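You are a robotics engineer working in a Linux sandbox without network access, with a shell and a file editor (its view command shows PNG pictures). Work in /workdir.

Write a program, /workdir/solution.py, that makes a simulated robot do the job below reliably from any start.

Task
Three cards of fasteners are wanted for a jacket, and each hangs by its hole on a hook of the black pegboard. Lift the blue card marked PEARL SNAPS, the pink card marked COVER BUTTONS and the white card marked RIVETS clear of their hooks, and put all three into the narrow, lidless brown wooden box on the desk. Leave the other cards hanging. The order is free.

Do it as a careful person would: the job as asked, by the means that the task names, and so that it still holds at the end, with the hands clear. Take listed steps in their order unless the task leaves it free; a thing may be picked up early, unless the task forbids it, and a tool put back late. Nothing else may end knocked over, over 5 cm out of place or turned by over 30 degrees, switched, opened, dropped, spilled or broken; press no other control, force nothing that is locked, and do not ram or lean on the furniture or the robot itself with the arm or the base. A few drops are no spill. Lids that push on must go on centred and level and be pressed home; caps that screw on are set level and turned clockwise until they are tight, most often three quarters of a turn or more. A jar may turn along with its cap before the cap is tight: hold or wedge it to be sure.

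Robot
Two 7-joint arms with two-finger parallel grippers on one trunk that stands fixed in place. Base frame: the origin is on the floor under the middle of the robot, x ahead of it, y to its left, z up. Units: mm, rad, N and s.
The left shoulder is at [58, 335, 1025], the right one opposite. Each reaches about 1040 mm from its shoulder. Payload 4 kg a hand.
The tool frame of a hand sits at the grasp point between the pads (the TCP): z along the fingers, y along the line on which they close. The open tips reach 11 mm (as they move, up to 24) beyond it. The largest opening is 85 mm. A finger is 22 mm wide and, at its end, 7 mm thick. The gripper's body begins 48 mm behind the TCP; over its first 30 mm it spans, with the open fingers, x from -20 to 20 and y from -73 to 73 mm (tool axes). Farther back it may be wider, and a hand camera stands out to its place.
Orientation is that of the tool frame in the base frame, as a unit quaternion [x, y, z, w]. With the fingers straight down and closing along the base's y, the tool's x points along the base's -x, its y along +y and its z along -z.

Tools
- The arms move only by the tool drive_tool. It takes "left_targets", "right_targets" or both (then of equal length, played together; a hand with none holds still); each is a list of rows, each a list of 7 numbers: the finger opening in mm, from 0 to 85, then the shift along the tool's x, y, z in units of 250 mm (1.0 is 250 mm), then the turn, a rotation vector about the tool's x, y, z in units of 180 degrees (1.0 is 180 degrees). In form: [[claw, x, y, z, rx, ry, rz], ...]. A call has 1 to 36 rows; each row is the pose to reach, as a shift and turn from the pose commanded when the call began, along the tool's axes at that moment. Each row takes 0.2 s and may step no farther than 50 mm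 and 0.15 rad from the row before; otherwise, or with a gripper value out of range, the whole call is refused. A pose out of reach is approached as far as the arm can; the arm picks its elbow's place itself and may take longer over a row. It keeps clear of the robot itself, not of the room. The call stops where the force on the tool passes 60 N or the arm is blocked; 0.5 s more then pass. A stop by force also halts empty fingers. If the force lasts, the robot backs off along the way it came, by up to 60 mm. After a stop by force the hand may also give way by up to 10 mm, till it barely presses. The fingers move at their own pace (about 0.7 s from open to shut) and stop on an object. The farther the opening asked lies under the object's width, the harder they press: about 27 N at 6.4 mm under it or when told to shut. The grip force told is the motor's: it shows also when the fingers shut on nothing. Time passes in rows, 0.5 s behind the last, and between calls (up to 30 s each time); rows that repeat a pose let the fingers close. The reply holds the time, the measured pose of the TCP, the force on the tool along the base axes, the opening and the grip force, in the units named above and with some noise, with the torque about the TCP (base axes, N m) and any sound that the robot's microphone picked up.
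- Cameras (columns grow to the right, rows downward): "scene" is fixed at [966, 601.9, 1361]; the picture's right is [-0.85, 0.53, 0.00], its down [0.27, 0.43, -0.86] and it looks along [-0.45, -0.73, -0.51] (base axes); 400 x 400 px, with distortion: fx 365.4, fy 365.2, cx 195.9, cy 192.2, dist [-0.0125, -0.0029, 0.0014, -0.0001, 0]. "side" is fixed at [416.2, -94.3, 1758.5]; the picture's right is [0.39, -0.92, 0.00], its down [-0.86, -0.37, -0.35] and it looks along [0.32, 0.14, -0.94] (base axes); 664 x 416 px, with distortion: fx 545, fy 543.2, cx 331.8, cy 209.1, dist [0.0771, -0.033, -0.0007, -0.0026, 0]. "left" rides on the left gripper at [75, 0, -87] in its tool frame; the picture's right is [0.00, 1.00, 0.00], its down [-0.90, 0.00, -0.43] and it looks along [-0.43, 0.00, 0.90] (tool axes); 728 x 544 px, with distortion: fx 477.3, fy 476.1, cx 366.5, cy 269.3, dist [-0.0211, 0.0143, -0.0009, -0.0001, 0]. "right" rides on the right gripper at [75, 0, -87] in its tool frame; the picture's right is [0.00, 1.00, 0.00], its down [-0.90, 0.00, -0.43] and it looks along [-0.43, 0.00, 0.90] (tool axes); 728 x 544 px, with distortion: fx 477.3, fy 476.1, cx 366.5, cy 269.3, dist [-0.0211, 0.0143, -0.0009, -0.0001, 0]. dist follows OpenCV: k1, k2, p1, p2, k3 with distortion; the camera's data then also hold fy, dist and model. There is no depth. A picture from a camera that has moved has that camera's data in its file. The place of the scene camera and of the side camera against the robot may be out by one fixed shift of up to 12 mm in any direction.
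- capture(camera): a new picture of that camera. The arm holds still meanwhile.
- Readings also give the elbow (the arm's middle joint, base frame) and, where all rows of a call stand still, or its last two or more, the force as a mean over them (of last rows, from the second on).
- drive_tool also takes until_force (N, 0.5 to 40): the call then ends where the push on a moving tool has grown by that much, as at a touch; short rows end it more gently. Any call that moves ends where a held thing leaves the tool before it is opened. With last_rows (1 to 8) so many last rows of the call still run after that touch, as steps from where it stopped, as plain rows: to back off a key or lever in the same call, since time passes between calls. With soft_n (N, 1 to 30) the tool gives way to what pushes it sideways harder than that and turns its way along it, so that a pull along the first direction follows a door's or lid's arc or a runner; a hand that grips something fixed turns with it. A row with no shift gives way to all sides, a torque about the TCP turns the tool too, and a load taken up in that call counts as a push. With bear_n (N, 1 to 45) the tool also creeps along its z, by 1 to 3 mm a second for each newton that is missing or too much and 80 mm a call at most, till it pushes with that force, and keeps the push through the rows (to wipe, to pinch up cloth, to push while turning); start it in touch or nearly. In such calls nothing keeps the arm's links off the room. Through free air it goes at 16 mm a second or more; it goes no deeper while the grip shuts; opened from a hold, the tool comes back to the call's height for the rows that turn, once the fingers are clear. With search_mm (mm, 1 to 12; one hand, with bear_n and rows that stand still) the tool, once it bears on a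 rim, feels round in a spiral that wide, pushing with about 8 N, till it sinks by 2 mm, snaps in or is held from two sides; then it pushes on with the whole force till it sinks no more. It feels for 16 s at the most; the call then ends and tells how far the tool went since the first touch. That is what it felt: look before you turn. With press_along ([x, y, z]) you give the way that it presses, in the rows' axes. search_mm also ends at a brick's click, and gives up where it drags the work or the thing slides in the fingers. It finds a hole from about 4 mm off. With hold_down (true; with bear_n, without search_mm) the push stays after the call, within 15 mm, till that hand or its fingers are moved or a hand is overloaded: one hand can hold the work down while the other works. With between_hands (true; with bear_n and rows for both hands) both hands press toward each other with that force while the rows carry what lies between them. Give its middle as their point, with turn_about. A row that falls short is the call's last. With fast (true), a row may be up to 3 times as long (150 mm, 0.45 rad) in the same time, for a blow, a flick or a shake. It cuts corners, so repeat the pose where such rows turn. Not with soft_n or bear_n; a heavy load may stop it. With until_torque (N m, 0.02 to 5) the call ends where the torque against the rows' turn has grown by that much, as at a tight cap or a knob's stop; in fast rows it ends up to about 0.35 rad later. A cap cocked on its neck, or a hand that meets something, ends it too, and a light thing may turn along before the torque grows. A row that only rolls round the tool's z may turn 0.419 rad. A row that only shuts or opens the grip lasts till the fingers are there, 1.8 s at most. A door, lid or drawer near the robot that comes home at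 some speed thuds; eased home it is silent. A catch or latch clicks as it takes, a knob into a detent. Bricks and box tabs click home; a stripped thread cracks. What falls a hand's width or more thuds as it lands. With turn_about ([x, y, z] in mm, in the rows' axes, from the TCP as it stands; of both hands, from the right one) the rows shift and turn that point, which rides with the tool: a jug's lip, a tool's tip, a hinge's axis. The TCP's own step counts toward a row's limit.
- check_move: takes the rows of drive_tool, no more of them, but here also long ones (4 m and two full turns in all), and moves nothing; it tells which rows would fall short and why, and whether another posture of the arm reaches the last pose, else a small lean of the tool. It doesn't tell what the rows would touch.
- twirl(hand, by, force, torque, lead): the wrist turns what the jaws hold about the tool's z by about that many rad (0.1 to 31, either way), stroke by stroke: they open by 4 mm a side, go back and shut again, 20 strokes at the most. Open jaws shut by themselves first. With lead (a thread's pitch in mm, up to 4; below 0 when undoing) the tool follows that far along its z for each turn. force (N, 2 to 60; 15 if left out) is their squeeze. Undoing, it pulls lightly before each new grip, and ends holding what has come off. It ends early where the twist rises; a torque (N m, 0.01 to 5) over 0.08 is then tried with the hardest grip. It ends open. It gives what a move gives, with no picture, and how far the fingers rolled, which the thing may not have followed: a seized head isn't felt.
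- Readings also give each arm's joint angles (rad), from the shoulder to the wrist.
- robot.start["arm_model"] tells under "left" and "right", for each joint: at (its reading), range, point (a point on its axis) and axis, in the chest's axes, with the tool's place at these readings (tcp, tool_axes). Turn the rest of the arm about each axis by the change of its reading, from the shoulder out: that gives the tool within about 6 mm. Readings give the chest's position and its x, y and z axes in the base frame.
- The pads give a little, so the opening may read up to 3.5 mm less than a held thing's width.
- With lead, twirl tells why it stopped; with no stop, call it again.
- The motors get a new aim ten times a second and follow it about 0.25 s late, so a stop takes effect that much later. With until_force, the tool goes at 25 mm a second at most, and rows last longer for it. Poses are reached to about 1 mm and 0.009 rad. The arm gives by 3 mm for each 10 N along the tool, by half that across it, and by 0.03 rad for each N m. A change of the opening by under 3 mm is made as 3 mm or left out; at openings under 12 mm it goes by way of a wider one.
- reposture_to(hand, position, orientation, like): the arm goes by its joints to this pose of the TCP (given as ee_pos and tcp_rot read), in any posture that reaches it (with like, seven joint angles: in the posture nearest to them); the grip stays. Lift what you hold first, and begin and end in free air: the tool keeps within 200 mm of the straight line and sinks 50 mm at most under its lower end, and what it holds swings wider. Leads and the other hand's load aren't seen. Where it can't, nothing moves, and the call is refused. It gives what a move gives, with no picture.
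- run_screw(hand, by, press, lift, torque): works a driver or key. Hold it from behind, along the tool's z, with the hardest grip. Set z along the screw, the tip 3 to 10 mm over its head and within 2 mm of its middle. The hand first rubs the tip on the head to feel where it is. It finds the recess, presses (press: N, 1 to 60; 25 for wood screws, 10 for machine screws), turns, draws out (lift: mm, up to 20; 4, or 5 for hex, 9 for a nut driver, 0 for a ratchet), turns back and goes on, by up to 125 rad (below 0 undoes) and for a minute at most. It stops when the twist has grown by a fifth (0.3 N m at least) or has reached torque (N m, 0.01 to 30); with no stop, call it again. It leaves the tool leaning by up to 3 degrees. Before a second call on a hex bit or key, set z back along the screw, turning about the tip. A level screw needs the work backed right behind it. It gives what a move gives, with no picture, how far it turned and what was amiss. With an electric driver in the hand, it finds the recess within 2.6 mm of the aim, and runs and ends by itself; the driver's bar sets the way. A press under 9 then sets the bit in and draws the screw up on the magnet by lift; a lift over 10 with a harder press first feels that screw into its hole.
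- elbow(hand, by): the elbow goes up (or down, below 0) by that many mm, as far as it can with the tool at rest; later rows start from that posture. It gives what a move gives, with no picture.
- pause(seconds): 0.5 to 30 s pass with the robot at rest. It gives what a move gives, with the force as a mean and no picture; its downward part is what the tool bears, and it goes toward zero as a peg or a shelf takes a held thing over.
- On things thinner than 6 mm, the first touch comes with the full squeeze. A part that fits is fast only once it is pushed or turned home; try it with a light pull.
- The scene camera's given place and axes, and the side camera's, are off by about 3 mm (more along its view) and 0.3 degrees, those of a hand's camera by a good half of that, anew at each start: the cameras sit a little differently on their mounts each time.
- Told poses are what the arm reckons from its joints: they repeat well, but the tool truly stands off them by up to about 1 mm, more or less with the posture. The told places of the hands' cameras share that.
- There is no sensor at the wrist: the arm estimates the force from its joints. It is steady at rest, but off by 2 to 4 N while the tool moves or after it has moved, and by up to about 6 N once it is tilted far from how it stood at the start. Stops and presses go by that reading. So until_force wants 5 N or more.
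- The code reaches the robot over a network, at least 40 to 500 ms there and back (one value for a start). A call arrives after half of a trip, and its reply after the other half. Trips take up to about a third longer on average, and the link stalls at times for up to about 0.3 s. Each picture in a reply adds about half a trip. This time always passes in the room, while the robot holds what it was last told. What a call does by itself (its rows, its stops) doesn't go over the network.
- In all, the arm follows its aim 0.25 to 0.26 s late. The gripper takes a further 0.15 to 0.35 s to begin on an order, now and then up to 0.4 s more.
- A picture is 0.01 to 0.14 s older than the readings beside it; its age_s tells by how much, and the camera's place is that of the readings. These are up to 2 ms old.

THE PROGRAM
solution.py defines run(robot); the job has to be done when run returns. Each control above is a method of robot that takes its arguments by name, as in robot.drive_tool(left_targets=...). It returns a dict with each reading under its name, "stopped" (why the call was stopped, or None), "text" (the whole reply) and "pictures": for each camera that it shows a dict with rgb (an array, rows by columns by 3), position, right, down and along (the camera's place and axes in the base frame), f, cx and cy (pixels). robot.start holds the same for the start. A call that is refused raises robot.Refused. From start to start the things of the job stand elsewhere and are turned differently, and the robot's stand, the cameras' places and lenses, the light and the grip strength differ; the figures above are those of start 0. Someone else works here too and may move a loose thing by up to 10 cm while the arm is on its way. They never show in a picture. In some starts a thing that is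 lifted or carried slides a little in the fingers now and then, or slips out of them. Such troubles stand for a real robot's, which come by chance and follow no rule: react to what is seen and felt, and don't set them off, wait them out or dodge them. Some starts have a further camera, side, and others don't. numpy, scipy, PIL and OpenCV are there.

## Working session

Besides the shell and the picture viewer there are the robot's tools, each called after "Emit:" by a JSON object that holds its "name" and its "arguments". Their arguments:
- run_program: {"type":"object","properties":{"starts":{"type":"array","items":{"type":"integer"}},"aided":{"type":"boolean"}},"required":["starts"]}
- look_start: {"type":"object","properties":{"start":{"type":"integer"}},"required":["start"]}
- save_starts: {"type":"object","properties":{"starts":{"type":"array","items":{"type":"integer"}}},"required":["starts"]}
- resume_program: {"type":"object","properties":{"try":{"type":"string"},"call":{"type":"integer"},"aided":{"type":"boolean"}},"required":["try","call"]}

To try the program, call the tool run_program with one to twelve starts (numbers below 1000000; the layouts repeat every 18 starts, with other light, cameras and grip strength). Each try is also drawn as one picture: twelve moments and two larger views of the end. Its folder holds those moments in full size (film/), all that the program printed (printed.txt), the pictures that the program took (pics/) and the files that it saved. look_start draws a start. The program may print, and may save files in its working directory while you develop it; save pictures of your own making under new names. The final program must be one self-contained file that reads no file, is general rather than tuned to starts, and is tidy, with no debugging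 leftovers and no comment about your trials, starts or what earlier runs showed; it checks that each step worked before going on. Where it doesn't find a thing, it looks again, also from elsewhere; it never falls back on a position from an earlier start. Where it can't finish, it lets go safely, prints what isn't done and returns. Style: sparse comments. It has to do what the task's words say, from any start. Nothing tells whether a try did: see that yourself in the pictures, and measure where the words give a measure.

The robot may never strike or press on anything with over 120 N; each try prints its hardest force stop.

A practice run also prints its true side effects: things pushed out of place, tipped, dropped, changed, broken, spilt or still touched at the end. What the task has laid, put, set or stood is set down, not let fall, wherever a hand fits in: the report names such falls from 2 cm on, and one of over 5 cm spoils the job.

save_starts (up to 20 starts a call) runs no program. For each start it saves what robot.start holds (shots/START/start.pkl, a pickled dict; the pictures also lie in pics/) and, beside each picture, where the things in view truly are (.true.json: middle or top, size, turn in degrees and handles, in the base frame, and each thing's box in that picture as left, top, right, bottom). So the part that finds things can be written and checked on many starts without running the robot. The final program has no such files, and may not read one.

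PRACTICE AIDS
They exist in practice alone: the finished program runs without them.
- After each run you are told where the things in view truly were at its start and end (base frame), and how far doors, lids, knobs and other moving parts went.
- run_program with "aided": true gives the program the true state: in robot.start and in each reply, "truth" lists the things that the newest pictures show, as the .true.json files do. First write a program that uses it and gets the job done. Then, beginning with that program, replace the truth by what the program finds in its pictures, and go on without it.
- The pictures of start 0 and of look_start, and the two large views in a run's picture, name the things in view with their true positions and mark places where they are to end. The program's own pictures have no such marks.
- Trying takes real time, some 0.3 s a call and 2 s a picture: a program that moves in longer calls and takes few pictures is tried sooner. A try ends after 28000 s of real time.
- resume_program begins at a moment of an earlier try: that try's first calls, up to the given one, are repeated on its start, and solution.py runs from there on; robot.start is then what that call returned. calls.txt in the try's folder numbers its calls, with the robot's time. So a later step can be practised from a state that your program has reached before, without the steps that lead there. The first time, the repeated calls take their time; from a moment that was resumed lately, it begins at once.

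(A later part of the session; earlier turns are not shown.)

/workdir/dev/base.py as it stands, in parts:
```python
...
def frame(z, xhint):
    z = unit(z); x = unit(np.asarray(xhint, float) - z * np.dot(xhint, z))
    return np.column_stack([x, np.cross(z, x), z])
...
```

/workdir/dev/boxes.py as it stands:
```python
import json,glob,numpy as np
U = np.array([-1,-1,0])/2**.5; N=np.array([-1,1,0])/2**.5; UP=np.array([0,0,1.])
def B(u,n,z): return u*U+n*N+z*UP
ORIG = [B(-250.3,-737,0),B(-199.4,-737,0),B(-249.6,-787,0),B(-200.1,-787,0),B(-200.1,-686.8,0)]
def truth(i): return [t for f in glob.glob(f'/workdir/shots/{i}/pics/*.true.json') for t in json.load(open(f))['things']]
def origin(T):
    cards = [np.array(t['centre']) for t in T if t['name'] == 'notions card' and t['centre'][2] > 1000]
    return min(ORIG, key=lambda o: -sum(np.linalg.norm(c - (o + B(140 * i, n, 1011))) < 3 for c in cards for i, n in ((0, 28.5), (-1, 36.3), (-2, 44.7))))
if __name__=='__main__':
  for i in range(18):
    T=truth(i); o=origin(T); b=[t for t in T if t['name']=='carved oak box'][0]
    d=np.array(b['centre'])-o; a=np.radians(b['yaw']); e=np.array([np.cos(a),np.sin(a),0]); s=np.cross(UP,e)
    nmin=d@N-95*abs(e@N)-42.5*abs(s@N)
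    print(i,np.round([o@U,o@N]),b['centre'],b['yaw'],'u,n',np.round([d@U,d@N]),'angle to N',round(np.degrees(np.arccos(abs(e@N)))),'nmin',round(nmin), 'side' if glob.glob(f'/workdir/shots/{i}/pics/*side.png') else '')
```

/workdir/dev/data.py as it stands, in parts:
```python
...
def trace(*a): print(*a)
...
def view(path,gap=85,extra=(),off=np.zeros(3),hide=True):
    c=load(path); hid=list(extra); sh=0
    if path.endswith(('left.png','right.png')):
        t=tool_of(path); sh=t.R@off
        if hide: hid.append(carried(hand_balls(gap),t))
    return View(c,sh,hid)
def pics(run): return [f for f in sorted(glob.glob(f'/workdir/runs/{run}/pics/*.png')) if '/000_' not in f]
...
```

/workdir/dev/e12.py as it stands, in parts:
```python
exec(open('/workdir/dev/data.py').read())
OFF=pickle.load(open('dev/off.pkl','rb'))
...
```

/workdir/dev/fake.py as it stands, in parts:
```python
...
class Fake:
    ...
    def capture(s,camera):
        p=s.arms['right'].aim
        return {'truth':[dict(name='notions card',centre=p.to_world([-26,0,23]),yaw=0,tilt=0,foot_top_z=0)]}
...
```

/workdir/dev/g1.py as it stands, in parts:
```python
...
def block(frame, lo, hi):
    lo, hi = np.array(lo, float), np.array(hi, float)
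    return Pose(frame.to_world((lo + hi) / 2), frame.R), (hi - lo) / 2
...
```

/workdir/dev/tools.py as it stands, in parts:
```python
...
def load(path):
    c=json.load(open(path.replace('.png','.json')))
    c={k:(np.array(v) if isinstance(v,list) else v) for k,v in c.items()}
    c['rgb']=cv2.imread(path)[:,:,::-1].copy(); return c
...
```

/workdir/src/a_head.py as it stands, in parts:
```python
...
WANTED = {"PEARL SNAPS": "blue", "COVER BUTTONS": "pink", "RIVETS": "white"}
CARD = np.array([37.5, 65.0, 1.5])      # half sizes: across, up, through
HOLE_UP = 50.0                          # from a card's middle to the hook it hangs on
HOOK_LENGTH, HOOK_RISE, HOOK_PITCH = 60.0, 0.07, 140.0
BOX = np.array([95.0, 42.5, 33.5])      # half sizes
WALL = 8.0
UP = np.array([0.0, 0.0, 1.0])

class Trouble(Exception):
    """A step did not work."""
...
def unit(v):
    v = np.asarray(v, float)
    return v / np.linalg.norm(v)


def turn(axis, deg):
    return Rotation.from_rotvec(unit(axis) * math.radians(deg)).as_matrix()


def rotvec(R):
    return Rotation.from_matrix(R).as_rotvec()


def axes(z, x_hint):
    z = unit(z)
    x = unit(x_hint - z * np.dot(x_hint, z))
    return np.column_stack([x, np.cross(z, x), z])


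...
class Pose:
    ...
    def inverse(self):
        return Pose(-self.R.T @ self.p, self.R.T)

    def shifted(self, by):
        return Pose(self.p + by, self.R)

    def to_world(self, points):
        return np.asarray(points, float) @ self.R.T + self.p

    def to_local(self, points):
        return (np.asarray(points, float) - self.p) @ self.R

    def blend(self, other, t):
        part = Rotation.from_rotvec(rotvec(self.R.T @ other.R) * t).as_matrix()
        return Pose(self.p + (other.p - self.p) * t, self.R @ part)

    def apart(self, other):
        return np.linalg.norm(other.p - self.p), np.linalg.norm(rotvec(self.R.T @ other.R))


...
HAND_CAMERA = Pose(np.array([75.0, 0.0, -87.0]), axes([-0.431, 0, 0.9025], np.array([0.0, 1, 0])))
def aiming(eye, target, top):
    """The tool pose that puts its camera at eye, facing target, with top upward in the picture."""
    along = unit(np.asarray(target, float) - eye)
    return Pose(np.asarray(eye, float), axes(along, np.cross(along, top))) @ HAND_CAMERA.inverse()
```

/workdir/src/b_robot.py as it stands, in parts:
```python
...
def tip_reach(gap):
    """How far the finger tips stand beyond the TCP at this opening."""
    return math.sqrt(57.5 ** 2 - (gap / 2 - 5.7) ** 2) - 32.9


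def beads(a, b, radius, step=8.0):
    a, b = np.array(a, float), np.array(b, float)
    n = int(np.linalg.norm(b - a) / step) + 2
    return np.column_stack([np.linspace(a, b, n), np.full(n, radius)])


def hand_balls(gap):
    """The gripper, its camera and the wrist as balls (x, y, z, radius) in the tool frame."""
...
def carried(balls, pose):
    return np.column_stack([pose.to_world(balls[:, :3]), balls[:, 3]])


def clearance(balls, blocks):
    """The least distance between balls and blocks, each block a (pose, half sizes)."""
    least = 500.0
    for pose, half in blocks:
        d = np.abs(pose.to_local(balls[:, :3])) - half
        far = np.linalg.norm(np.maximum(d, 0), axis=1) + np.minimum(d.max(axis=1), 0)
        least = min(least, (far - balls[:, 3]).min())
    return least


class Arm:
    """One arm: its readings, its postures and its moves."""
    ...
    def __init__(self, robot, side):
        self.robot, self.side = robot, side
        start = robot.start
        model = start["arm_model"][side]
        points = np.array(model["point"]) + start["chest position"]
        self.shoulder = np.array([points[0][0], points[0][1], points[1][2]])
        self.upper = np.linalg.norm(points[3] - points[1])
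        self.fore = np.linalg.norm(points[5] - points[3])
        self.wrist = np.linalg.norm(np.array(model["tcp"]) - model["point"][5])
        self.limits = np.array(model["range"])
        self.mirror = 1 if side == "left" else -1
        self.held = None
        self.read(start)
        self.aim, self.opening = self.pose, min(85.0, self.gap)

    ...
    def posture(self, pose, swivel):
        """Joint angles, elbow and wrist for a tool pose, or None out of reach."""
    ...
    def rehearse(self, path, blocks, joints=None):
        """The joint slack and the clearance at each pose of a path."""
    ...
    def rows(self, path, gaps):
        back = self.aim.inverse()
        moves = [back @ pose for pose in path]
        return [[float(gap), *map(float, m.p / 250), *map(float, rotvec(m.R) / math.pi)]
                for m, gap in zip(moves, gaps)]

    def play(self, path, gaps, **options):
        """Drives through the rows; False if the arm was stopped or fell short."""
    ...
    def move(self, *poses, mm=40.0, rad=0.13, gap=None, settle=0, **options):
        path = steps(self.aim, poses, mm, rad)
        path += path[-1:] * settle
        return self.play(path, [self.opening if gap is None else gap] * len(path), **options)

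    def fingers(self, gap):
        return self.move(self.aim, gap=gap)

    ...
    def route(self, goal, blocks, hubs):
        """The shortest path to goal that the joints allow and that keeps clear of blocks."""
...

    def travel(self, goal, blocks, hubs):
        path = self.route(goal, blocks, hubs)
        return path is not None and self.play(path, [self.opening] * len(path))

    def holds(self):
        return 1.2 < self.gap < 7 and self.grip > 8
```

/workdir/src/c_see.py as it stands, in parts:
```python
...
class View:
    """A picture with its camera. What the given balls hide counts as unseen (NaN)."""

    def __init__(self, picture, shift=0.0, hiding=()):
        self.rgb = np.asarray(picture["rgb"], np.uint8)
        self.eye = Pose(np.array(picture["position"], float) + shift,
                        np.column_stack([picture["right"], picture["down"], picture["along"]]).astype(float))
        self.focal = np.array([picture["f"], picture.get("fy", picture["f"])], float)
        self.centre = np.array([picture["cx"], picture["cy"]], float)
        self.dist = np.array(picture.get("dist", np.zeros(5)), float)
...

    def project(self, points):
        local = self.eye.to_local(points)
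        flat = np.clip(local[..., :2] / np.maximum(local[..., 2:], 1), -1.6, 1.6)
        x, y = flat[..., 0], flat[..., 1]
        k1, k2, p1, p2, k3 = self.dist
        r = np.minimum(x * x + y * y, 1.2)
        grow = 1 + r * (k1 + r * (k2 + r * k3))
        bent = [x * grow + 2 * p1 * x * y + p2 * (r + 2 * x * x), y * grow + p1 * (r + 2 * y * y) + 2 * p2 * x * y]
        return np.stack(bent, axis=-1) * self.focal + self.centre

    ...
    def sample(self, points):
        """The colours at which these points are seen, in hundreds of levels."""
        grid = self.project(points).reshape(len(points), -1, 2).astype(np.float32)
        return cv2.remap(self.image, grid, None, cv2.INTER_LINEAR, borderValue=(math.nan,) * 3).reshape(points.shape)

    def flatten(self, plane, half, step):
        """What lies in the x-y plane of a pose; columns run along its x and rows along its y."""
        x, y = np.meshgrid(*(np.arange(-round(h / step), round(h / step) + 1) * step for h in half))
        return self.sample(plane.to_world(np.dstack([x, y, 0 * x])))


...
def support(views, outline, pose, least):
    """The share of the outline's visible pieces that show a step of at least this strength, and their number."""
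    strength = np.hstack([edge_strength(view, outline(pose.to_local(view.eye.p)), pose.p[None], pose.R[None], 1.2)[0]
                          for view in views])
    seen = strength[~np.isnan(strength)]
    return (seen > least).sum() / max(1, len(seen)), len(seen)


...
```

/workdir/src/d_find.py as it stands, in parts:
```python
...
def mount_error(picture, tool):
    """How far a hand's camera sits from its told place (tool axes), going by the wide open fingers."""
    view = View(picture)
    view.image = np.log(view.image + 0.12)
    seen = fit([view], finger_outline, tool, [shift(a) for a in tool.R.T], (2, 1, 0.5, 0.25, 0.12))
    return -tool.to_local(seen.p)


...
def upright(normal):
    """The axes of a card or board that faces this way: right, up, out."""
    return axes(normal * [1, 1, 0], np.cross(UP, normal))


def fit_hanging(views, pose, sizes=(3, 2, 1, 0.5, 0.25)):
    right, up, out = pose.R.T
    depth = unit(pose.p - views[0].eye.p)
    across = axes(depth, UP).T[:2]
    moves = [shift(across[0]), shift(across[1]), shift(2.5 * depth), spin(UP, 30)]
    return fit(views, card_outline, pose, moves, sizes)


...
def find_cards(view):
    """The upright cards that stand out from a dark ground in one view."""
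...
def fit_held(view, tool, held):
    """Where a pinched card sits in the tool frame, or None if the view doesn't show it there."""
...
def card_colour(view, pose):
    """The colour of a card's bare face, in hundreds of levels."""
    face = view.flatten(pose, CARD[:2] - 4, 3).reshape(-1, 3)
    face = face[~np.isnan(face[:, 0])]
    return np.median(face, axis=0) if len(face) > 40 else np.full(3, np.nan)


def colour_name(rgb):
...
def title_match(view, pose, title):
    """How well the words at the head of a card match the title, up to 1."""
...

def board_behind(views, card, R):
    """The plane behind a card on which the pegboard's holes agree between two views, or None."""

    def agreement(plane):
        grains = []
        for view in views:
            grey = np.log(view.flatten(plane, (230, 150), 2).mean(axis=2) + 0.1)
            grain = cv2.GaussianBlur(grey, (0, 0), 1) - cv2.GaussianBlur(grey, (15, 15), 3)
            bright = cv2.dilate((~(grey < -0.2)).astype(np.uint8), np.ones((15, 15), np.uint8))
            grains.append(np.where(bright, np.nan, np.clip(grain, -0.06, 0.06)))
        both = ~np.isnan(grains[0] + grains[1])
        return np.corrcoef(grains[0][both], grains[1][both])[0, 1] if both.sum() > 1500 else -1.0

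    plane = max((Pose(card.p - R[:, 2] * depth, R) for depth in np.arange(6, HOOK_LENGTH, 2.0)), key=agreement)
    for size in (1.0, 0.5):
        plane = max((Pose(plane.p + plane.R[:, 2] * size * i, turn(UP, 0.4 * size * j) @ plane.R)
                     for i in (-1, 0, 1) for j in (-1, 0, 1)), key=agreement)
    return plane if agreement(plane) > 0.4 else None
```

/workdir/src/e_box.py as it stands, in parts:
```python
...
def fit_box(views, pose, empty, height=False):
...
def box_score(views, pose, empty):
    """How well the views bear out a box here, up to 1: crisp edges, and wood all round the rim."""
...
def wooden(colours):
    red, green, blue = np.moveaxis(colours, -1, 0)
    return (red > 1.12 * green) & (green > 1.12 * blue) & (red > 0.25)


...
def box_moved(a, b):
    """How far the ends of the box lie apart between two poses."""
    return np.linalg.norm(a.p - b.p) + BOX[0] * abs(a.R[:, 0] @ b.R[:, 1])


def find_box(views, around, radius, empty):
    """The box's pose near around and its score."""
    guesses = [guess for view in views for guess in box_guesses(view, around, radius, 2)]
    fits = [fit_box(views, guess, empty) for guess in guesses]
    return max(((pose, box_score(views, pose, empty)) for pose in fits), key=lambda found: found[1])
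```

```bash
cd /workdir && python3 - <<'E'
import re
p='src/a_head.py'; s=open(p).read()
s=s.replace('''HOOK_LENGTH, HOOK_RISE, HOOK_PITCH = 60.0, 0.07, 140.0
BOX = np.array([95.0, 42.5, 33.5])      # half sizes
WALL = 8.0
''','''HOOK_LENGTH, HOOK_PITCH, ROW_PITCH = 60.0, 140.0, 160.0
BOX = np.array([95.0, 42.5, 33.5])      # half sizes
WALL = 8.0
DESK_HEIGHT = 760.0
''')
open(p,'w').write(s)
p='src/b_robot.py'; s=open(p).read()
s=s.replace('''def clearance(balls, blocks):
    """The least distance between balls and blocks, each block a (pose, half sizes)."""
''','''def block(frame, low, high):
    low, high = np.array(low, float), np.array(high, float)
    return Pose(frame.to_world((low + high) / 2), frame.R), (high - low) / 2


def clearance(balls, blocks):
''')
s=s.replace('''        self.held = None
        self.read(start)
''','''        self.held = None        # a pinched card's pose in the tool frame
        self.mount_errors = []
        self.read(start)
''')
s=s.replace('''    def travel(self, goal, blocks, hubs):
        path = self.route(goal, blocks, hubs)
        return path is not None and self.play(path, [self.opening] * len(path))

    def holds(self):
        return 1.2 < self.gap < 7 and self.grip > 8
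''','''    def travel(self, goal, blocks, hubs):
        path = self.route(goal, blocks, hubs)
        if path is None or not self.play(path, [self.opening] * len(path)):
            return False
        far, angle = self.pose.apart(goal)
        if far > 2 or angle > 0.02:
            self.aim = self.pose
            return self.move(goal)
        return True

    def holds(self):
        return 1.2 < self.gap < 7 and self.grip > 8

    def body(self):
        """The hand and the forearm as balls, where they are now."""
        wrist = self.pose.p - self.wrist * self.pose.R[:, 2]
        return np.vstack([carried(hand_balls(min(85.0, self.gap)), self.pose), beads(self.elbow, wrist, 55, 25)])
''')
open(p,'w').write(s)
p='src/d_find.py'; s=open(p).read()
s=s.replace('''def board_behind(views, card, R):''','''def title_of(view, card, least):
    """The wanted title that a card bears and whose colour it has, or None."""
    colour = colour_name(card_colour(view, card))
    return next((title for title in WANTED if WANTED[title] == colour and title_match(view, card, title) > least), None)


def board_behind(views, card, R):''')
open(p,'w').write(s)
p='src/e_box.py'; s=open(p).read()
s=s.rstrip()+'''


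def colour_in_box(view, box):
    """The colour of what lies uppermost in the box, or None if that is hidden or bare wood."""
    colours = view.flatten(box.shifted(-5 * UP), (55, 22), 3).reshape(-1, 3)
    colours = colours[~np.isnan(colours[:, 0])]
    colours = colours[~wooden(colours)]
    return colour_name(np.median(colours, axis=0)) if len(colours) > 60 else None


'''
open(p,'w').write(s)
E
cat > src/f_job.py <<'E'
# ---------------------------------------------------------------- taking a card

GRIP_BELOW = 24.0       # a card is pinched at its right edge, this far below its middle
GRIP_DEPTH = 25.0
PITCH_DEG = 32.0


def slanted(R, slant_deg):
    """Tool axes that point down and to the left into a board with axes R, and that way's level part."""
    right, _, out = R.T
    slant, pitch = math.radians(slant_deg), math.radians(PITCH_DEG)
    way = -right * math.cos(slant) - out * math.sin(slant)
    return axes(way * math.cos(pitch) - UP * math.sin(pitch), -UP), way


class Pinch:
    """One finger slips behind a card's edge; the closing fingers then swing the card round on its hook."""

    def __init__(self, board, card, slant_deg):
        out = board.R[:, 2]
        depth = board.to_local(card.p)[2]
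        rim = card.to_world([CARD[0], -GRIP_BELOW, -0.8])

        def opened(deg, overlap, behind):
            R, way = slanted(board.R, deg)
            front = R[:, 1] * np.sign(R[:, 1] @ out)
            return Pose(rim + front * (42.5 - behind) + way * overlap - R[:, 2] * tip_reach(85), R)

        overlap = np.clip((board.to_local(rim)[2] - 15.7) / math.sin(math.radians(slant_deg)), 10, 20)
        self.approach = [opened(slant_deg + 8, -25, 6), opened(slant_deg + 6, 5, 6), opened(slant_deg, overlap, 2)]
        self.standoff = self.approach[0].shifted(board.R @ [-30, 10, 75])

        R, self.way = slanted(board.R, slant_deg - 3)
        self.depth = max(depth + 2, CARD[0] * abs(self.way @ out) + 5)
        swung = Pose(card.p + out * (self.depth - depth), axes(np.cross(UP, self.way), -self.way))
        self.shut = Pose(swung.to_world([CARD[0] - GRIP_DEPTH, -GRIP_BELOW, 0]) - R[:, 2] * tip_reach(3), R)
        self.held = self.shut.inverse() @ swung

    def closing(self, rows):
        parts = np.linspace(0, 1, rows + 1)[1:]
        return [self.approach[-1].blend(self.shut, t) for t in parts], list(85 - 76 * parts)

    def room(self, blocks):
        path, gaps = self.closing(5)
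        return min(clearance(carried(hand_balls(gap), pose), blocks)
                   for pose, gap in zip(self.approach + path, [85] * 3 + gaps))


# ---------------------------------------------------------------- laying a card

@dataclass
class Laying:
    """The card goes in on a long edge, its foot by one wall, and is left to lean on the other."""

    way: int
    side: int
    lean_deg: float
    tilt_deg: float
    along: float

    def card(self, box, level):
        ahead, wall = self.way * box.R[:, 0], self.side * box.R[:, 1]
        R = turn(np.cross(UP, wall), self.lean_deg) @ turn(wall, self.tilt_deg) @ axes(np.cross(UP, ahead), UP)
        foot = (CARD * [[-1, -1, 0], [-1, 1, 0]]) @ R.T
        height = WALL - BOX[2] + level - foot[:, 2].min()
        return Pose(box.p + ahead * self.along + UP * height - wall * (28 + (foot @ wall).min()), R)

    def poses(self, box, level, held):
        """The tool's poses: to look into the box, over it, and in it."""
        down = self.card(box, level) @ held.inverse()
        above = down.shifted(UP * (84 - level) + 10 * self.side * box.R[:, 1])
        return above.shifted(70 * UP + 60 * self.way * box.R[:, 0]), above, down


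def box_walls(box):
    x, y, z = BOX
    return [block(box, *sorted([s * np.array(a), s * np.array(b)], key=sum)) for s in (-1, 1)
            for a, b in (([-x, y - WALL, -z], [x, y, z]), ([x - WALL, -y, -z], [x, y, z]))]


# ---------------------------------------------------------------- the job

class Job:
    def __init__(self, robot):
        self.robot = robot
        self.hand, self.watcher = Arm(robot, "right"), Arm(robot, "left")
        self.board = None       # x to the right, y up, z out; its origin level with the top row of hooks
        self.box = None
        self.watched = None     # the box's pose and score as the watcher last saw it
        self.places = {}        # where each wanted card was last seen hanging
        self.laid = []
        self.lean = None        # the way that the cards in the box lean
        for arm in (self.hand, self.watcher):
            if arm.side in robot.start["pictures"] and arm.gap > 84.5:
                arm.mount_errors.append(mount_error(robot.start["pictures"][arm.side], arm.pose))

    def look(self, arm):
        reply = self.robot.capture(camera=arm.side)
        note_truth(self, reply)  # DEBUG
        self.hand.read(reply)
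        self.watcher.read(reply)
        picture = reply["pictures"][arm.side]
        if arm.gap > 84.5 and len(arm.mount_errors) < 3:
            arm.mount_errors.append(mount_error(picture, arm.pose))
        error = np.median(arm.mount_errors or [np.zeros(3)], axis=0)
        return View(picture, arm.pose.R @ error, [self.hand.body(), self.watcher.body()])

    def held_card(self):
        """Balls that cover the card in the fingers, if there is one."""
        if self.hand.held is None:
            return []
        card = self.hand.pose @ self.hand.held
        return [carried(beads([x, -CARD[1], 0], [x, CARD[1], 0], 8), card) for x in np.linspace(-CARD[0], CARD[0], 8)]

    def fixtures(self, depth=48.0):
        """The pegboard with cards this far out, its hooks and the trays over them."""
        reaches = [(-2000, 1000, depth), (-5, 6, HOOK_LENGTH + 1), (-ROW_PITCH - 5, -ROW_PITCH + 6, HOOK_LENGTH + 1),
                   (46, 225, 85)]
        return [block(self.board, [-2000, low, -500], [2000, high, out]) for low, high, out in reaches]

    def surroundings(self):
        return self.fixtures() + [block(self.watcher.pose, [-60, -75, -330], [105, 75, 15])]

    def go(self, goal):
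        hand, out = self.hand, self.board.R[:, 2]
        desk = block(Pose(np.zeros(3), np.eye(3)), [-2000, -2000, 0], [2000, 2000, DESK_HEIGHT + 2 * BOX[2]])
        middle = (hand.aim.p + goal.p) / 2
        near, far = hand.shoulder + [220, 0, 125], hand.shoulder + [420, 235, 60]
        hubs = [[middle + 100 * out], [middle + 100 * UP], [middle + 170 * out + 80 * UP], [near], [far], [near, far]]
        if not hand.travel(goal, self.surroundings() + [desk], hubs):
            raise Trouble("the hand did not get where it should")

    def look_from(self, pose):
        self.go(pose)
        return self.look(self.hand)

    # ---- finding things

    def survey(self):
        """Finds the pegboard with the watcher, and draws the hand back from it."""
        watcher = self.watcher
        watcher.move(watcher.aim.shifted(UP * max(0.0, DESK_HEIGHT + 430 - watcher.aim.p[2])))
        for yaw, eye in itertools.product((-68, -40, -90, -10), ([480, 35, 265], [400, -100, 300])):
            eye = watcher.shoulder + eye
            if not watcher.travel(aiming(eye, eye + turn(UP, yaw) @ [1, 0, -0.93], UP), [], []):
                continue
            view = self.look(watcher)
            cards = find_cards(view)
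            if len(cards) >= 3:
                break
        else:
            raise Trouble("the pegboard was not found")
        R = upright(np.median([card.R[:, 2] for card in cards], axis=0))
        top = max(cards, key=lambda card: card.p[2])
        depth = np.mean([(card.p - top.p) @ R[:, 2] for card in cards]) - 42
        self.board = Pose(top.p + R @ [0, HOLE_UP - 4, depth], R)
        self.places = {title_of(view, card, 0.3): card for card in cards}
        trace("survey", len(cards), list(self.places), self.board.p, R[:, 2])  # DEBUG

        hand = self.hand
        short = 220 - self.board.to_local(hand.aim.p)[2]
        if not hand.move(hand.aim.shifted(R[:, 2] * max(0.0, short)), gap=85):
            raise Trouble("the hand could not back away from the pegboard")
        ray = view.eye.R[:, 2]
        return view, view.eye.p + ray * (DESK_HEIGHT + BOX[2] - view.eye.p[2]) / ray[2]

    def look_down(self, spot, height):
        back = unit((self.hand.shoulder - spot) * [1, 1, 0])
        spot = spot + self.board.R[:, 2] * max(0.0, 90 - self.board.to_local(spot)[2])
        return self.look_from(aiming(spot + 120 * back + height * UP, spot + 25 * back, -back))

    def locate_box(self, view, around):
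        """Finds the box from the watcher's view, and makes sure of it from above."""
        guess, score = find_box([view], around, 280, True)
        trace("box guess", guess.p, score)  # DEBUG
        right = self.board.R[:, 0]
        for spot in (guess.p, around, around + 200 * right, around - 150 * right):
            try:
                sure = spot is guess.p and score > 0.55
                box, found = find_box([self.look_down(spot, 300 if sure else 440)], spot, 60 if sure else 220, True)
                if found > 0.5 and not sure:
                    box, found = find_box([self.look_down(box.p, 300)], box.p, 60, True)
            except Trouble:
                continue
            trace("box", box.p, found, box_error(self, box))  # DEBUG
            if found > 0.57:
                self.box = box
                self.post_watcher()
                return
        raise Trouble("the wooden box was not found")

    def post_watcher(self):
        for offset in ([-60, 370, 490], [-140, 370, 500], [-200, 340, 520]):
            pose = aiming(self.box.p + offset, self.box.p + UP * 60, UP)
            if self.watcher.travel(pose, self.fixtures(), []):
                return

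    def box_stands(self, view):
        """Whether the watcher still sees the box where it last saw it."""
        if self.watched is None:
            return False
        before, score = self.watched
        pose = fit_box([view], before, not self.laid)
        now = box_score([view], pose, not self.laid)
        trace("box stands?", box_moved(pose, before), score, now)  # DEBUG
        return now > 0.6 * score and box_moved(pose, before) < 7

    def watch_box(self, view):
        """Follows the box if it has been moved."""
        if self.box_stands(view):
            return
        pose, score = find_box([view], self.box.p, 150, not self.laid)
        trace("box watched", pose.p, score, box_moved(pose, self.box), box_error(self, pose))  # DEBUG
        self.watched = (pose, score) if score > 0.45 else None
        if self.watched and box_moved(pose, self.box) > 18:
            self.set_box(pose)

    def set_box(self, pose):
        self.box = pose if pose.R[:, 0] @ self.box.R[:, 0] > 0 else Pose(pose.p, pose.R @ turn(UP, 180))

    def face(self, title):
        """Looks along the pegboard till the card is read; gives that view, the card and all cards in it."""
        known = [card.p for name, card in self.places.items() if name] or [self.board.to_world([0, -HOLE_UP, 40])]
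        spots = [np.mean(known, axis=0) + self.board.R @ [HOOK_PITCH * i, -ROW_PITCH * row, 0]
                 for row in (0, 0.5) for i in (1, 0, 2.5, -1.5)]
        tried = 0
        while spots:
            own = title in self.places and tried < 2
            spot = self.places[title].p + self.board.R @ [-40 * tried, 0, 0] if own else spots.pop(0)
            tried += own
            try:
                view = self.look_from(aiming(spot + self.board.R @ [60, 10, 290], spot + 40 * UP, -UP))
            except Trouble:
                continue
            cards = find_cards(view)
            read = {title_of(view, card, 0.5): card for card in cards}
            trace("face", title, len(cards), list(read))  # DEBUG
            self.places.update(read)
            if title in read and abs((read[title].p - spot) @ self.board.R[:, 0]) < 70:
                return view, read[title], cards
        raise Trouble("it was not found on the pegboard")

    def measure(self, title):
        """Measures the card and the board behind it from two sides; gives the card and its neighbours."""
        front, card, cards = self.face(title)
        others = [other for other in cards if other is not card]
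        R = slanted(self.board.R, 58)[0] @ HAND_CAMERA.R
        slant = self.look_from(Pose(card.p - 235 * R[:, 2], R) @ HAND_CAMERA.inverse())
        card = fit_hanging([slant, front], card, (2, 1.5, 1, 0.5, 0.25))
        if min(support([view], card_outline, card, 0.25)[0] for view in (front, slant)) < 0.75:
            raise Trouble("two looks at the card did not agree")
        plane = board_behind([front, slant], card, self.board.R)
        trace("card", card.p, rotvec(self.board.R.T @ card.R) * 57.3, plane and plane.to_local(card.p), plane and plane.R[:, 2], card_error(self, card, plane))  # DEBUG
        if plane is not None:
            self.board = Pose(plane.p + UP * (self.board.p[2] - plane.p[2]), plane.R)
        if abs(card.p[2] + HOLE_UP - self.board.p[2]) < 20:
            self.board.p[2] = card.p[2] + HOLE_UP
        return card, others

    # ---- taking a card

    def plan_pinch(self, card, others):
        """The flattest slant that keeps the hand off the board and off the other cards."""
        blocks = self.fixtures(0.0)[::3] + [block(other, -CARD - 1, CARD + 1) for other in others]
        hook = self.board.to_local(card.p)[0]
        blocks += [block(self.board, [hook + x - 2, y - 3, 0], [hook + x + 2, y + 5, HOOK_LENGTH])
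                   for x in (0, HOOK_PITCH) for y in (0, -ROW_PITCH)]
        pinches = [Pinch(self.board, card, deg) for deg in range(38, 58, 2)]
        rooms = [min(pinch.room(blocks), 5.5) for pinch in pinches]
        trace("pinch", 38 + 2 * np.argmax(rooms), np.array(rooms))  # DEBUG
        if max(rooms) < 0:
            raise Trouble("there is no room for the fingers beside it")
        return pinches[int(np.argmax(rooms))]

    def fetch(self, title):
        hand = self.hand
        hand.fingers(85)
        pinch = self.plan_pinch(*self.measure(title))
        self.go(pinch.standoff)
        if not (hand.move(pinch.approach[0], mm=20) and hand.move(*pinch.approach[1:], mm=8, rad=0.04)):
            hand.move(pinch.approach[0], pinch.standoff, mm=10)
            raise Trouble("the fingers met something beside it")
        path, gaps = pinch.closing(18)
        if hand.play(path + path[-1:], gaps + gaps[-1:]) and hand.fingers(0) and hand.holds():
            out, start = self.board.R[:, 2], hand.aim
            free = start.shifted(out * (HOOK_LENGTH + 13 - pinch.depth) + 3.5 * UP)
            if hand.move(start.shifted(3 * out + 1.5 * UP), free, mm=4) and hand.holds():
                hand.held = pinch.held
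                hand.move(free.shifted(self.board.R @ [-30, 0, 58]), mm=30)
                return
        hand.fingers(14)
        clear = hand.aim.shifted(-45 * pinch.way)
        hand.move(clear, clear.shifted(70 * self.board.R[:, 2]), mm=8)
        raise Trouble("it did not come off its hook")

    # ---- laying a card

    def level(self, laying):
        """How high over the box's floor the card's foot is let go."""
        crossing = self.lean is not None and laying.side * self.box.R[:, 1] @ self.lean < 0
        return 4 + 3.5 * len(self.laid) + 28 * crossing

    def poses(self, laying):
        return laying.poses(self.box, self.level(laying), self.hand.held)

    def cost(self, laying):
        hand, (peek, above, down) = self.hand, self.poses(laying)
        slack, room = np.min(list(hand.rehearse([peek, above, down], self.surroundings())), axis=0)
        inner = clearance(carried(hand_balls(12), down), box_walls(self.box))
        if slack < 0.05 or room < 5 or inner < 3:
            return math.inf
        return (laying.lean_deg + 1.5 * abs(laying.tilt_deg) + 0.4 * abs(laying.along) + 2 * self.level(laying)
                + 60 * max(0, 0.4 - slack) + max(0, 25 - room) + 2 * max(0, 7 - inner) + 3 * hand.aim.apart(above)[1])

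    def check_hold(self):
        if not self.hand.holds():
            self.hand.held = None
            raise Trouble("it slipped out of the fingers")

    def watch_card(self):
        """The watcher looks how the card sits in the fingers; gives its view, with the card masked."""
        view = self.look(self.watcher)
        self.check_hold()
        hand = self.hand
        card = hand.pose @ hand.held
        if abs(card.R[:, 2] @ unit(card.p - view.eye.p)) > 0.35:
            held = fit_held(view, hand.pose, hand.held)
            trace("held", held and held.p, held and rotvec(hand.held.R.T @ held.R) * 57.3, held_error(self, held))  # DEBUG
            hand.held = held or hand.held
        return view.hiding(self.held_card())

    def come_over_box(self, shunned):
        """Brings the card over the box, which is measured on the way; gives the laying to use."""
        self.go(Pose(self.box.p + self.board.R @ [10, 200, max(0, 190 - self.board.to_local(self.box.p)[2])],
                     slanted(self.board.R, 45)[0]))
        self.watch_box(self.watch_card())
        layings = [Laying(*option) for option in itertools.product((1, -1), (1, -1), (20, 26, 32), (0, -7, 7), (0, -12, 12))]
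        costs = [self.cost(laying) + 30 * shunned.count((laying.way, laying.side)) for laying in layings]
        for i in np.argsort(costs)[:8]:
            if math.isfinite(costs[i]) and self.reaches(self.poses(layings[i])[0]):
                break
        else:
            raise Trouble("the hand can't reach into the box")
        laying = layings[i]
        trace("laying", laying, costs[i])  # DEBUG
        view = self.look_from(self.poses(laying)[0]).hiding(self.held_card())
        box = fit_box([view], self.box, not self.laid)
        score = box_score([view], box, not self.laid)
        trace("peek", score, box_moved(box, self.box), box_error(self, box))  # DEBUG
        if score < 0.55:
            box, score = find_box([view], self.box.p, 130, not self.laid)
            trace("peek wide", score, box_moved(box, self.box), box_error(self, box))  # DEBUG
        if score < 0.45:
            self.watched = None
            shunned.append((laying.way, laying.side))
            raise Trouble("the box was not seen under the hand")
        moved = box_moved(box, self.box)
        self.set_box(box)
        if moved > 30 or not math.isfinite(self.cost(laying)):
            raise Trouble("the box kept moving")
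        self.go(self.poses(laying)[1])
        view = self.watch_card()
        if self.watched and not self.box_stands(view):
            raise Trouble("the box kept moving")
        return laying

    def lower(self, laying):
        """Lowers the card; False if it met something on the way, and then it is lifted again."""
        hand, (_, above, down) = self.hand, self.poses(laying)
        hand.move(above, down.blend(above, 0.12), down, mm=5, until_force=8)
        if hand.pose.p[2] - down.p[2] < 12 or not hand.holds():
            return True
        hand.move(above, mm=12)
        return False

    def let_go(self):
        hand = self.hand
        upward = (hand.aim @ hand.held).R[:, 0]
        hand.held = None
        hand.fingers(12)
        hand.move(hand.aim.shifted(35 * upward), mm=4)
        hand.move(hand.aim.shifted(25 * upward + 60 * UP), mm=25)

    def lay(self, title):
        shunned, trouble = [], None
        for _ in range(6):
            try:
                laying = self.come_over_box(shunned)
                if self.lower(laying):
                    self.lean = laying.side * self.box.R[:, 1]
                    self.let_go()
                    return
                shunned.append((laying.way, laying.side))
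                raise Trouble("it met something on its way into the box")
            except Trouble as error:
                trouble = error
                trace("lay trouble", error)  # DEBUG
                self.check_hold()
        raise trouble

    def lies_in_box(self, title):
        for arm in (self.hand, self.watcher):
            view = self.look(arm)
            trace("inside", title, colour_in_box(view, self.box))  # DEBUG
            if colour_in_box(view, self.box) == WANTED[title]:
                return True
        self.hand.fingers(85)
        view = self.look_down(self.box.p, 300)
        box, score = find_box([view], self.box.p, 130, False)
        return score > 0.45 and colour_in_box(view, box) == WANTED[title]

    def bring(self, title):
        for attempt in range(4):
            try:
                self.fetch(title)
                self.lay(title)
                if not self.lies_in_box(title):
                    raise Trouble("it was let go, but is not seen in the box")
                self.laid.append(title)
                return
            except Trouble as error:
                trace("bring trouble", error)  # DEBUG
                if attempt == 3 or self.hand.held is not None:
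                    raise

    def work(self):
        self.locate_box(*self.survey())
        for title in WANTED:
            try:
                self.bring(title)
            except Trouble as error:
                print(f"{title}: {error}")


def run(robot):
    job = Job(robot)
    try:
        job.work()
    except (Trouble, robot.Refused) as error:
        print(f"Stopped: {error}")
    missing = [title for title in WANTED if title not in job.laid]
    print(f"Not in the box: {', '.join(missing)}" if missing else "All three cards are in the box.")
E
```

```text
(no output)
```

```bash
cd /workdir && python3 - <<'E'
p='src/c_see.py'; s=open(p).read()
old=s[s.index('    """A picture with its camera.'):s.index('    def project(self, points):')]
new='''    """A picture with its camera. Colours are in hundreds of levels, and NaN where nothing is seen."""

    def __init__(self, picture, shift=0.0):
        self.rgb = np.asarray(picture["rgb"], np.uint8)
        self.eye = Pose(np.array(picture["position"], float) + shift,
                        np.column_stack([picture["right"], picture["down"], picture["along"]]).astype(float))
        self.focal = np.array([picture["f"], picture.get("fy", picture["f"])], float)
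        self.centre = np.array([picture["cx"], picture["cy"]], float)
        self.dist = np.array(picture.get("dist", np.zeros(5)), float)
        self.hidden = np.zeros(self.rgb.shape[:2], np.uint8)
        self.image = cv2.GaussianBlur(self.rgb / np.float32(100), (0, 0), 0.7)

    def hide(self, balls):
        """Masks what these balls cover."""
        local = self.eye.to_local(balls[:, :3])
        seen = (local[:, 2] > balls[:, 3] + 25) & (np.abs(local[:, :2]).max(axis=1) < 1.5 * local[:, 2])
        for (x, y), r in zip(self.project(balls[seen, :3]), (balls[seen, 3] + 1.5) * self.focal[0] / local[seen, 2]):
            cv2.circle(self.hidden, (int(x), int(y)), int(r) + 2, 1, -1)
        self.image[self.hidden > 0] = np.nan
        return self

'''
s=s.replace(old,new).replace('''        """The colours at which these points are seen, in hundreds of levels."""\n''','')
open(p,'w').write(s)
p='src/b_robot.py'; s=open(p).read()
s=s.replace('''def block(frame, low, high):
    low, high = np.array(low, float), np.array(high, float)
    return Pose(frame.to_world((low + high) / 2), frame.R), (high - low) / 2''','''def block(frame, corner, opposite):
    a, b = np.array(corner, float), np.array(opposite, float)
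    return Pose(frame.to_world((a + b) / 2), frame.R), np.abs(b - a) / 2''')
open(p,'w').write(s)
p='src/f_job.py'; s=open(p).read()
s=s.replace("block(box, *sorted([s * np.array(a), s * np.array(b)], key=sum))","block(box, s * np.array(a), s * np.array(b))")
s=s.replace("return View(picture, arm.pose.R @ error, [self.hand.body(), self.watcher.body()])","return View(picture, arm.pose.R @ error).hide(self.hand.body()).hide(self.watcher.body())")
s=s.replace('''        """Balls that cover the card in the fingers, if there is one."""
        if self.hand.held is None:
            return []
        card = self.hand.pose @ self.hand.held
        return [carried(beads([x, -CARD[1], 0], [x, CARD[1], 0], 8), card) for x in np.linspace(-CARD[0], CARD[0], 8)]
''','''        """Balls that cover the card in the fingers."""
        balls = np.vstack([beads([x, -CARD[1], 0], [x, CARD[1], 0], 7) for x in np.linspace(-CARD[0], CARD[0], 9)])
        return carried(balls, self.hand.pose @ self.hand.held)
''')
s=s.replace(".hiding(",".hide(")
old=s[s.index("    def go(self, goal):"):s.index("    def look_from(self, pose):")]
new='''    def ways(self, goal):
        """What the hand must avoid on its way to goal, and places that it may go by."""
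        hand, out = self.hand, self.board.R[:, 2]
        desk = block(Pose(np.zeros(3), np.eye(3)), [-2000, -2000, 0], [2000, 2000, DESK_HEIGHT + 2 * BOX[2]])
        middle = (hand.aim.p + goal.p) / 2
        near, far = hand.shoulder + [220, 0, 125], hand.shoulder + [420, 235, 60]
        hubs = [[middle + 100 * out], [middle + 100 * UP], [middle + 170 * out + 80 * UP], [near], [far], [near, far]]
        return self.surroundings() + [desk], hubs

    def reaches(self, goal):
        return self.hand.route(goal, *self.ways(goal)) is not None

    def go(self, goal):
        if not self.hand.travel(goal, *self.ways(goal)):
            raise Trouble("the hand did not get where it should")

'''
s=s.replace(old,new)
open(p,'w').write(s)
p='dev/data.py'; s=open(p).read()
s=s.replace("    return View(c,sh,hid)","    v=View(c,sh)\n    for b in hid: v.hide(b)\n    return v")
open(p,'w').write(s)
E
cat > src/z_debug.py <<'E'


import time as _time
_T = {}
def trace(*a):
    with np.printoptions(precision=2, suppress=True, linewidth=250):
        print('%4.0f' % _time.process_time(), *[round(float(x), 2) if isinstance(x, (float, np.floating)) else x for x in a], file=open('log.txt', 'a'))
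def note_truth(job, reply):
    _T.pop('card', None)
    _T['cards'] = []
    for t in reply.get('truth', []):
        if t['name'] == 'carved oak box':
            b = Pose(np.array(t['centre']) + [0, 0, .5], turn(UP, t['yaw']))
            if 'box' in _T and box_moved(b, _T['box']) > 2: trace('   TRUE BOX MOVED', _T['box'].p, b.p, box_moved(b, _T['box']))
            _T['box'] = b
        if t['name'] == 'notions card':
            _T['cards'].append(np.array(t['centre']))
    trace('pic', list(reply['pictures']), reply['t'])
def box_error(job, p):
    if 'box' not in _T: return ''
    b = _T['box']
    return 'err', np.array([*b.to_local(p.p)[:2], np.degrees(np.arcsin(p.R[:, 0] @ b.R[:, 1] * np.sign(p.R[:, 0] @ b.R[:, 0])))])
def card_error(job, card, plane):
    if not _T['cards']: return ''
    c = min(_T['cards'], key=lambda c: np.linalg.norm(c - card.p))
    return 'err', (card.p - c) @ job.board.R
def held_error(job, held):
    if not _T['cards']: return ''
    c = min(_T['cards'], key=lambda c: np.linalg.norm(c - job.hand.pose.p))
    return 'true', job.hand.pose.to_local(c)
E
cat > build.py <<'E'
import sys,glob
parts=[open(f).read().strip('\n') for f in sorted(glob.glob('/workdir/src/[a-g]_*.py'))]
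s='\n\n\n'.join(parts)+'\n'
if 'final' in sys.argv: s=''.join(l for l in s.splitlines(True) if '# DEBUG' not in l)
else: s+=open('/workdir/src/z_debug.py').read()
open('/workdir/solution.py','w').write(s)
E
python3 build.py && python3 -m pyflakes solution.py; cat > dev/fake2.py <<'E'
# kinematic stand-in with perception stubs, to shake out logic and planning errors offline
import pickle, json, glob, sys, numpy as np, math, time, traceback
from scipy.spatial.transform import Rotation
sys.path.insert(0,'/workdir/dev')
from boxes import truth,origin,B,U,N
S={'__name__':'sol'}; exec(compile(open('/workdir/solution.py').read(),'/workdir/solution.py','exec'),S)
Pose,UP,turn=S['Pose'],S['UP'],S['turn']
np.set_printoptions(precision=1,suppress=True,linewidth=200)
class Fake:
    class Refused(Exception): pass
    def __init__(s,i,box=None):
        s.start=pickle.load(open(f'/workdir/shots/{i}/start.pkl','rb'))
        s.st=dict(s.start); s.arms={k:S['Arm'](s,k) for k in ('left','right')}
        T=truth(i); s.board=Pose(origin(T),np.column_stack([U,UP,N]))
        b=[t for t in T if t['name']=='carved oak box'][0]; s.box=Pose(np.array(b['centre'])+[0,0,.5],turn(UP,b['yaw']))
        if box is not None: s.box=Pose(s.board.to_world([box[0],793.5,box[1]]),turn(UP,box[2]))
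        s.cards={t:Pose(s.board.to_world([u,z,n]),s.board.R) for t,u,z,n in (('PEARL SNAPS',0,1011,28.5),('COVER BUTTONS',-140,1011,36.3),('RIVETS',-280,1011,44.7),('a',140,1011,45),('b',-420,1011,28),('c',140,852,30))}
        bl=S['block']; s.things={'sew':[bl(s.board,[-395,760,402],[-245,890,752])],'mach':[bl(s.board,[-800,760,440],[-410,1075,620])],
          'board':[bl(s.board,[-900,0,-100],[900,2000,0])],'tray':[bl(s.board,[-900,1108,0],[240,1285,83])],'nb':[bl(s.cards['a'],-S['CARD'],S['CARD'])]}
        s.least={}; s.pics=0; s.calls=0
    def drive_tool(s,left_targets=None,right_targets=None,**kw):
        k='left' if left_targets else 'right'; rows=np.array(left_targets or right_targets); a=s.arms[k]
        assert len(rows)<=36; s.calls+=1
        prev=base=a.aim
        for r in rows:
            p=base@Pose(r[1:4]*250,Rotation.from_rotvec(r[4:]*math.pi).as_matrix())
            d,an=prev.apart(p); assert d<=50 and an<=.15,(d,an); prev=p
            q,e,w=a.posture(p,.3); q[[4,6]]=(a.joints+S['wrap'](q-a.joints))[[4,6]]; a.joints=q
            balls=np.vstack([S['carried'](S['hand_balls'](r[0]),p),S['beads'](e,w,55,40)])
            for n,b in s.things.items(): s.least[n]=min(s.least.get(n,999),round(S['clearance'](balls,b)))
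            s.least['slack']=min(s.least.get('slack',9),round(float(a.slack(q)),2))
        a.aim=p; s.st['t']+=.2*len(rows)+.7; g=max(3,rows[-1][0])
        s.st.update({k+'_ee_pos':p.p,k+'_tcp_rot':Rotation.from_matrix(p.R).as_quat(),k+'_joint angles':q,k+'_elbow':e,k+'_finger_gap':g,k+'_finger_force':25 if g==3 else 0})
        return dict(s.st)
    def capture(s,camera):
        s.pics+=1; e=s.arms[camera].aim@S['HAND_CAMERA']; pic=dict(s.start['pictures'][camera],position=e.p,right=e.R[:,0],down=e.R[:,1],along=e.R[:,2])
        return dict(s.st,pictures={camera:pic})
def stubs(f):
    S.update(mount_error=lambda *a:np.zeros(3),find_cards=lambda v:list(f.cards.values()),
      title_of=lambda v,c,l:next((t for t,p in f.cards.items() if p is c and len(t)>1),None),
      fit_hanging=lambda v,c,s:c,support=lambda *a:(1,20),board_behind=lambda v,c,R:Pose(c.p-N*f.board.to_local(c.p)[2],f.board.R),
      find_box=lambda *a:(f.box,.8),fit_box=lambda *a:f.box,box_score=lambda *a:.8,fit_held=lambda v,t,h:h)
    def inside(s,title): f.cards.pop(title); return True
    S['Job'].lies_in_box=inside
def one(i,box=None,quiet=True):
    out=[]
    S['trace']=(lambda *a: out.append(a)) if quiet else print
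    S['print']=lambda *a: out.append(('PRINT',*a))
    f=Fake(i,box); stubs(f); t=time.time()
    try: S['run'](f)
    except Exception: traceback.print_exc()
    print(i,box or '',round(f.st['t']),'s',f.pics,f.calls,'cpu',round(time.time()-t),f.least,[int(a[1]) for a in out if a[0]=='pinch'],[(*a[1].__dict__.values(),round(a[2])) for a in out if a[0]=='laying'][:1],[str(a[1]) for a in out if a[0]=='PRINT' or 'trouble' in a[0]],flush=True)
if __name__=='__main__':
    for i in map(int,sys.argv[2:]): one(i,None,sys.argv[1]=='q')
E
python3 dev/fake2.py q 0 5
```

```text
0  138 s 17 61 cpu 6 {'sew': 36, 'mach': 67, 'board': 8, 'tray': 9, 'nb': 7, 'slack': 0.2} [52, 46, 40] [(-1, -1, 20, 0, 0, 35)] ['All three cards are in the box.']
5  139 s 17 62 cpu 6 {'sew': 101, 'mach': 60, 'board': 8, 'tray': 9, 'nb': 7, 'slack': 0.08} [52, 46, 40] [(1, 1, 20, 0, 0, 36)] ['All three cards are in the box.']
python3.13: No module named pyflakes
```

```bash
cd /workdir && python3 dev/fake2.py v 0 | grep -a pinch; (python3 dev/fake2.py q 1 2 3 4 6 7 8 9 > /tmp/a.txt & python3 dev/fake2.py q 10 11 12 13 14 15 16 17 > /tmp/b.txt; wait); cat /tmp/a.txt /tmp/b.txt
```

```text
pinch 52 [ -9.8  -9.3 -10.1  -8.3  -7.7  -3.3   1.2   5.5   5.5   5.5]
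pinch 46 [-0.8  0.9  3.   5.1  5.5  5.5  5.5  5.5  5.5  5.5]
pinch 40 [4.8 5.5 5.5 5.5 5.5 5.5 5.5 5.5 5.5 5.5]
1  143 s 17 62 cpu 6 {'sew': 112, 'mach': 86, 'board': 8, 'tray': 9, 'nb': 7, 'slack': 0.14} [52, 46, 40] [(-1, -1, 26, 0, 0, 46)] ['All three cards are in the box.']
2  125 s 17 57 cpu 5 {'sew': 107, 'mach': 92, 'board': 8, 'tray': 9, 'nb': 7, 'slack': 0.16} [52, 46, 40] [(-1, 1, 20, 0, 0, 38)] ['All three cards are in the box.']
3  138 s 17 61 cpu 6 {'sew': 63, 'mach': 86, 'board': 8, 'tray': 9, 'nb': 7, 'slack': 0.19} [52, 46, 40] [(-1, -1, 20, 0, 0, 35)] ['All three cards are in the box.']
4  144 s 17 62 cpu 6 {'sew': 100, 'mach': 86, 'board': 8, 'tray': 9, 'nb': 7, 'slack': 0.14} [52, 46, 40] [(1, 1, 26, -7, 0, 50)] ['All three cards are in the box.']
6  141 s 17 62 cpu 6 {'sew': 111, 'mach': 86, 'board': 8, 'tray': 9, 'nb': 7, 'slack': 0.2} [52, 46, 40] [(1, 1, 20, 0, 0, 35)] ['All three cards are in the box.']
7  123 s 17 57 cpu 5 {'sew': 111, 'mach': 86, 'board': 8, 'tray': 9, 'nb': 7, 'slack': 0.08} [52, 46, 40] [(-1, 1, 26, 7, -12, 79)] ['All three cards are in the box.']
8  139 s 17 61 cpu 6 {'sew': 25, 'mach': 86, 'board': 8, 'tray': 9, 'nb': 7, 'slack': 0.14} [52, 46, 40] [(1, 1, 20, 0, 0, 35)] ['All three cards are in the box.']
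9  138 s 17 62 cpu 5 {'sew': 43, 'mach': 86, 'board': 8, 'tray': 9, 'nb': 7, 'slack': 0.19} [52, 46, 40] [(1, 1, 20, 0, 0, 37)] ['All three cards are in the box.']
10  126 s 17 57 cpu 5 {'sew': 104, 'mach': 86, 'board': 8, 'tray': 9, 'nb': 7, 'slack': 0.14} [52, 46, 40] [(-1, 1, 32, 7, 0, 74)] ['All three cards are in the box.']
11  140 s 17 62 cpu 6 {'sew': 102, 'mach': 86, 'board': 8, 'tray': 9, 'nb': 7, 'slack': 0.14} [52, 46, 40] [(-1, -1, 20, 0, 0, 35)] ['All three cards are in the box.']
12  128 s 17 57 cpu 5 {'sew': 118, 'mach': 86, 'board': 8, 'tray': 9, 'nb': 7, 'slack': 0.14} [52, 46, 40] [(1, -1, 20, 0, 0, 36)] ['All three cards are in the box.']
13  123 s 17 57 cpu 5 {'sew': 73, 'mach': 102, 'board': 8, 'tray': 9, 'nb': 7, 'slack': 0.21} [52, 46, 40] [(-1, 1, 20, 0, -12, 39)] ['All three cards are in the box.']
14  143 s 17 62 cpu 6 {'sew': 58, 'mach': 86, 'board': 8, 'tray': 9, 'nb': 7, 'slack': 0.19} [52, 46, 40] [(-1, -1, 20, 0, 0, 41)] ['All three cards are in the box.']
15  132 s 17 60 cpu 5 {'sew': 117, 'mach': 86, 'board': 8, 'tray': 9, 'nb': 7, 'slack': 0.14} [52, 46, 40] [(1, -1, 20, 0, 0, 37)] ['All three cards are in the box.']
16  139 s 17 62 cpu 5 {'sew': 120, 'mach': 86, 'board': 8, 'tray': 9, 'nb': 7, 'slack': 0.16} [52, 46, 40] [(-1, -1, 20, 0, 0, 36)] ['All three cards are in the box.']
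17  143 s 17 62 cpu 6 {'sew': 118, 'mach': 86, 'board': 8, 'tray': 9, 'nb': 7, 'slack': 0.08} [52, 46, 40] [(1, 1, 20, 0, 0, 41)] ['All three cards are in the box.']
```

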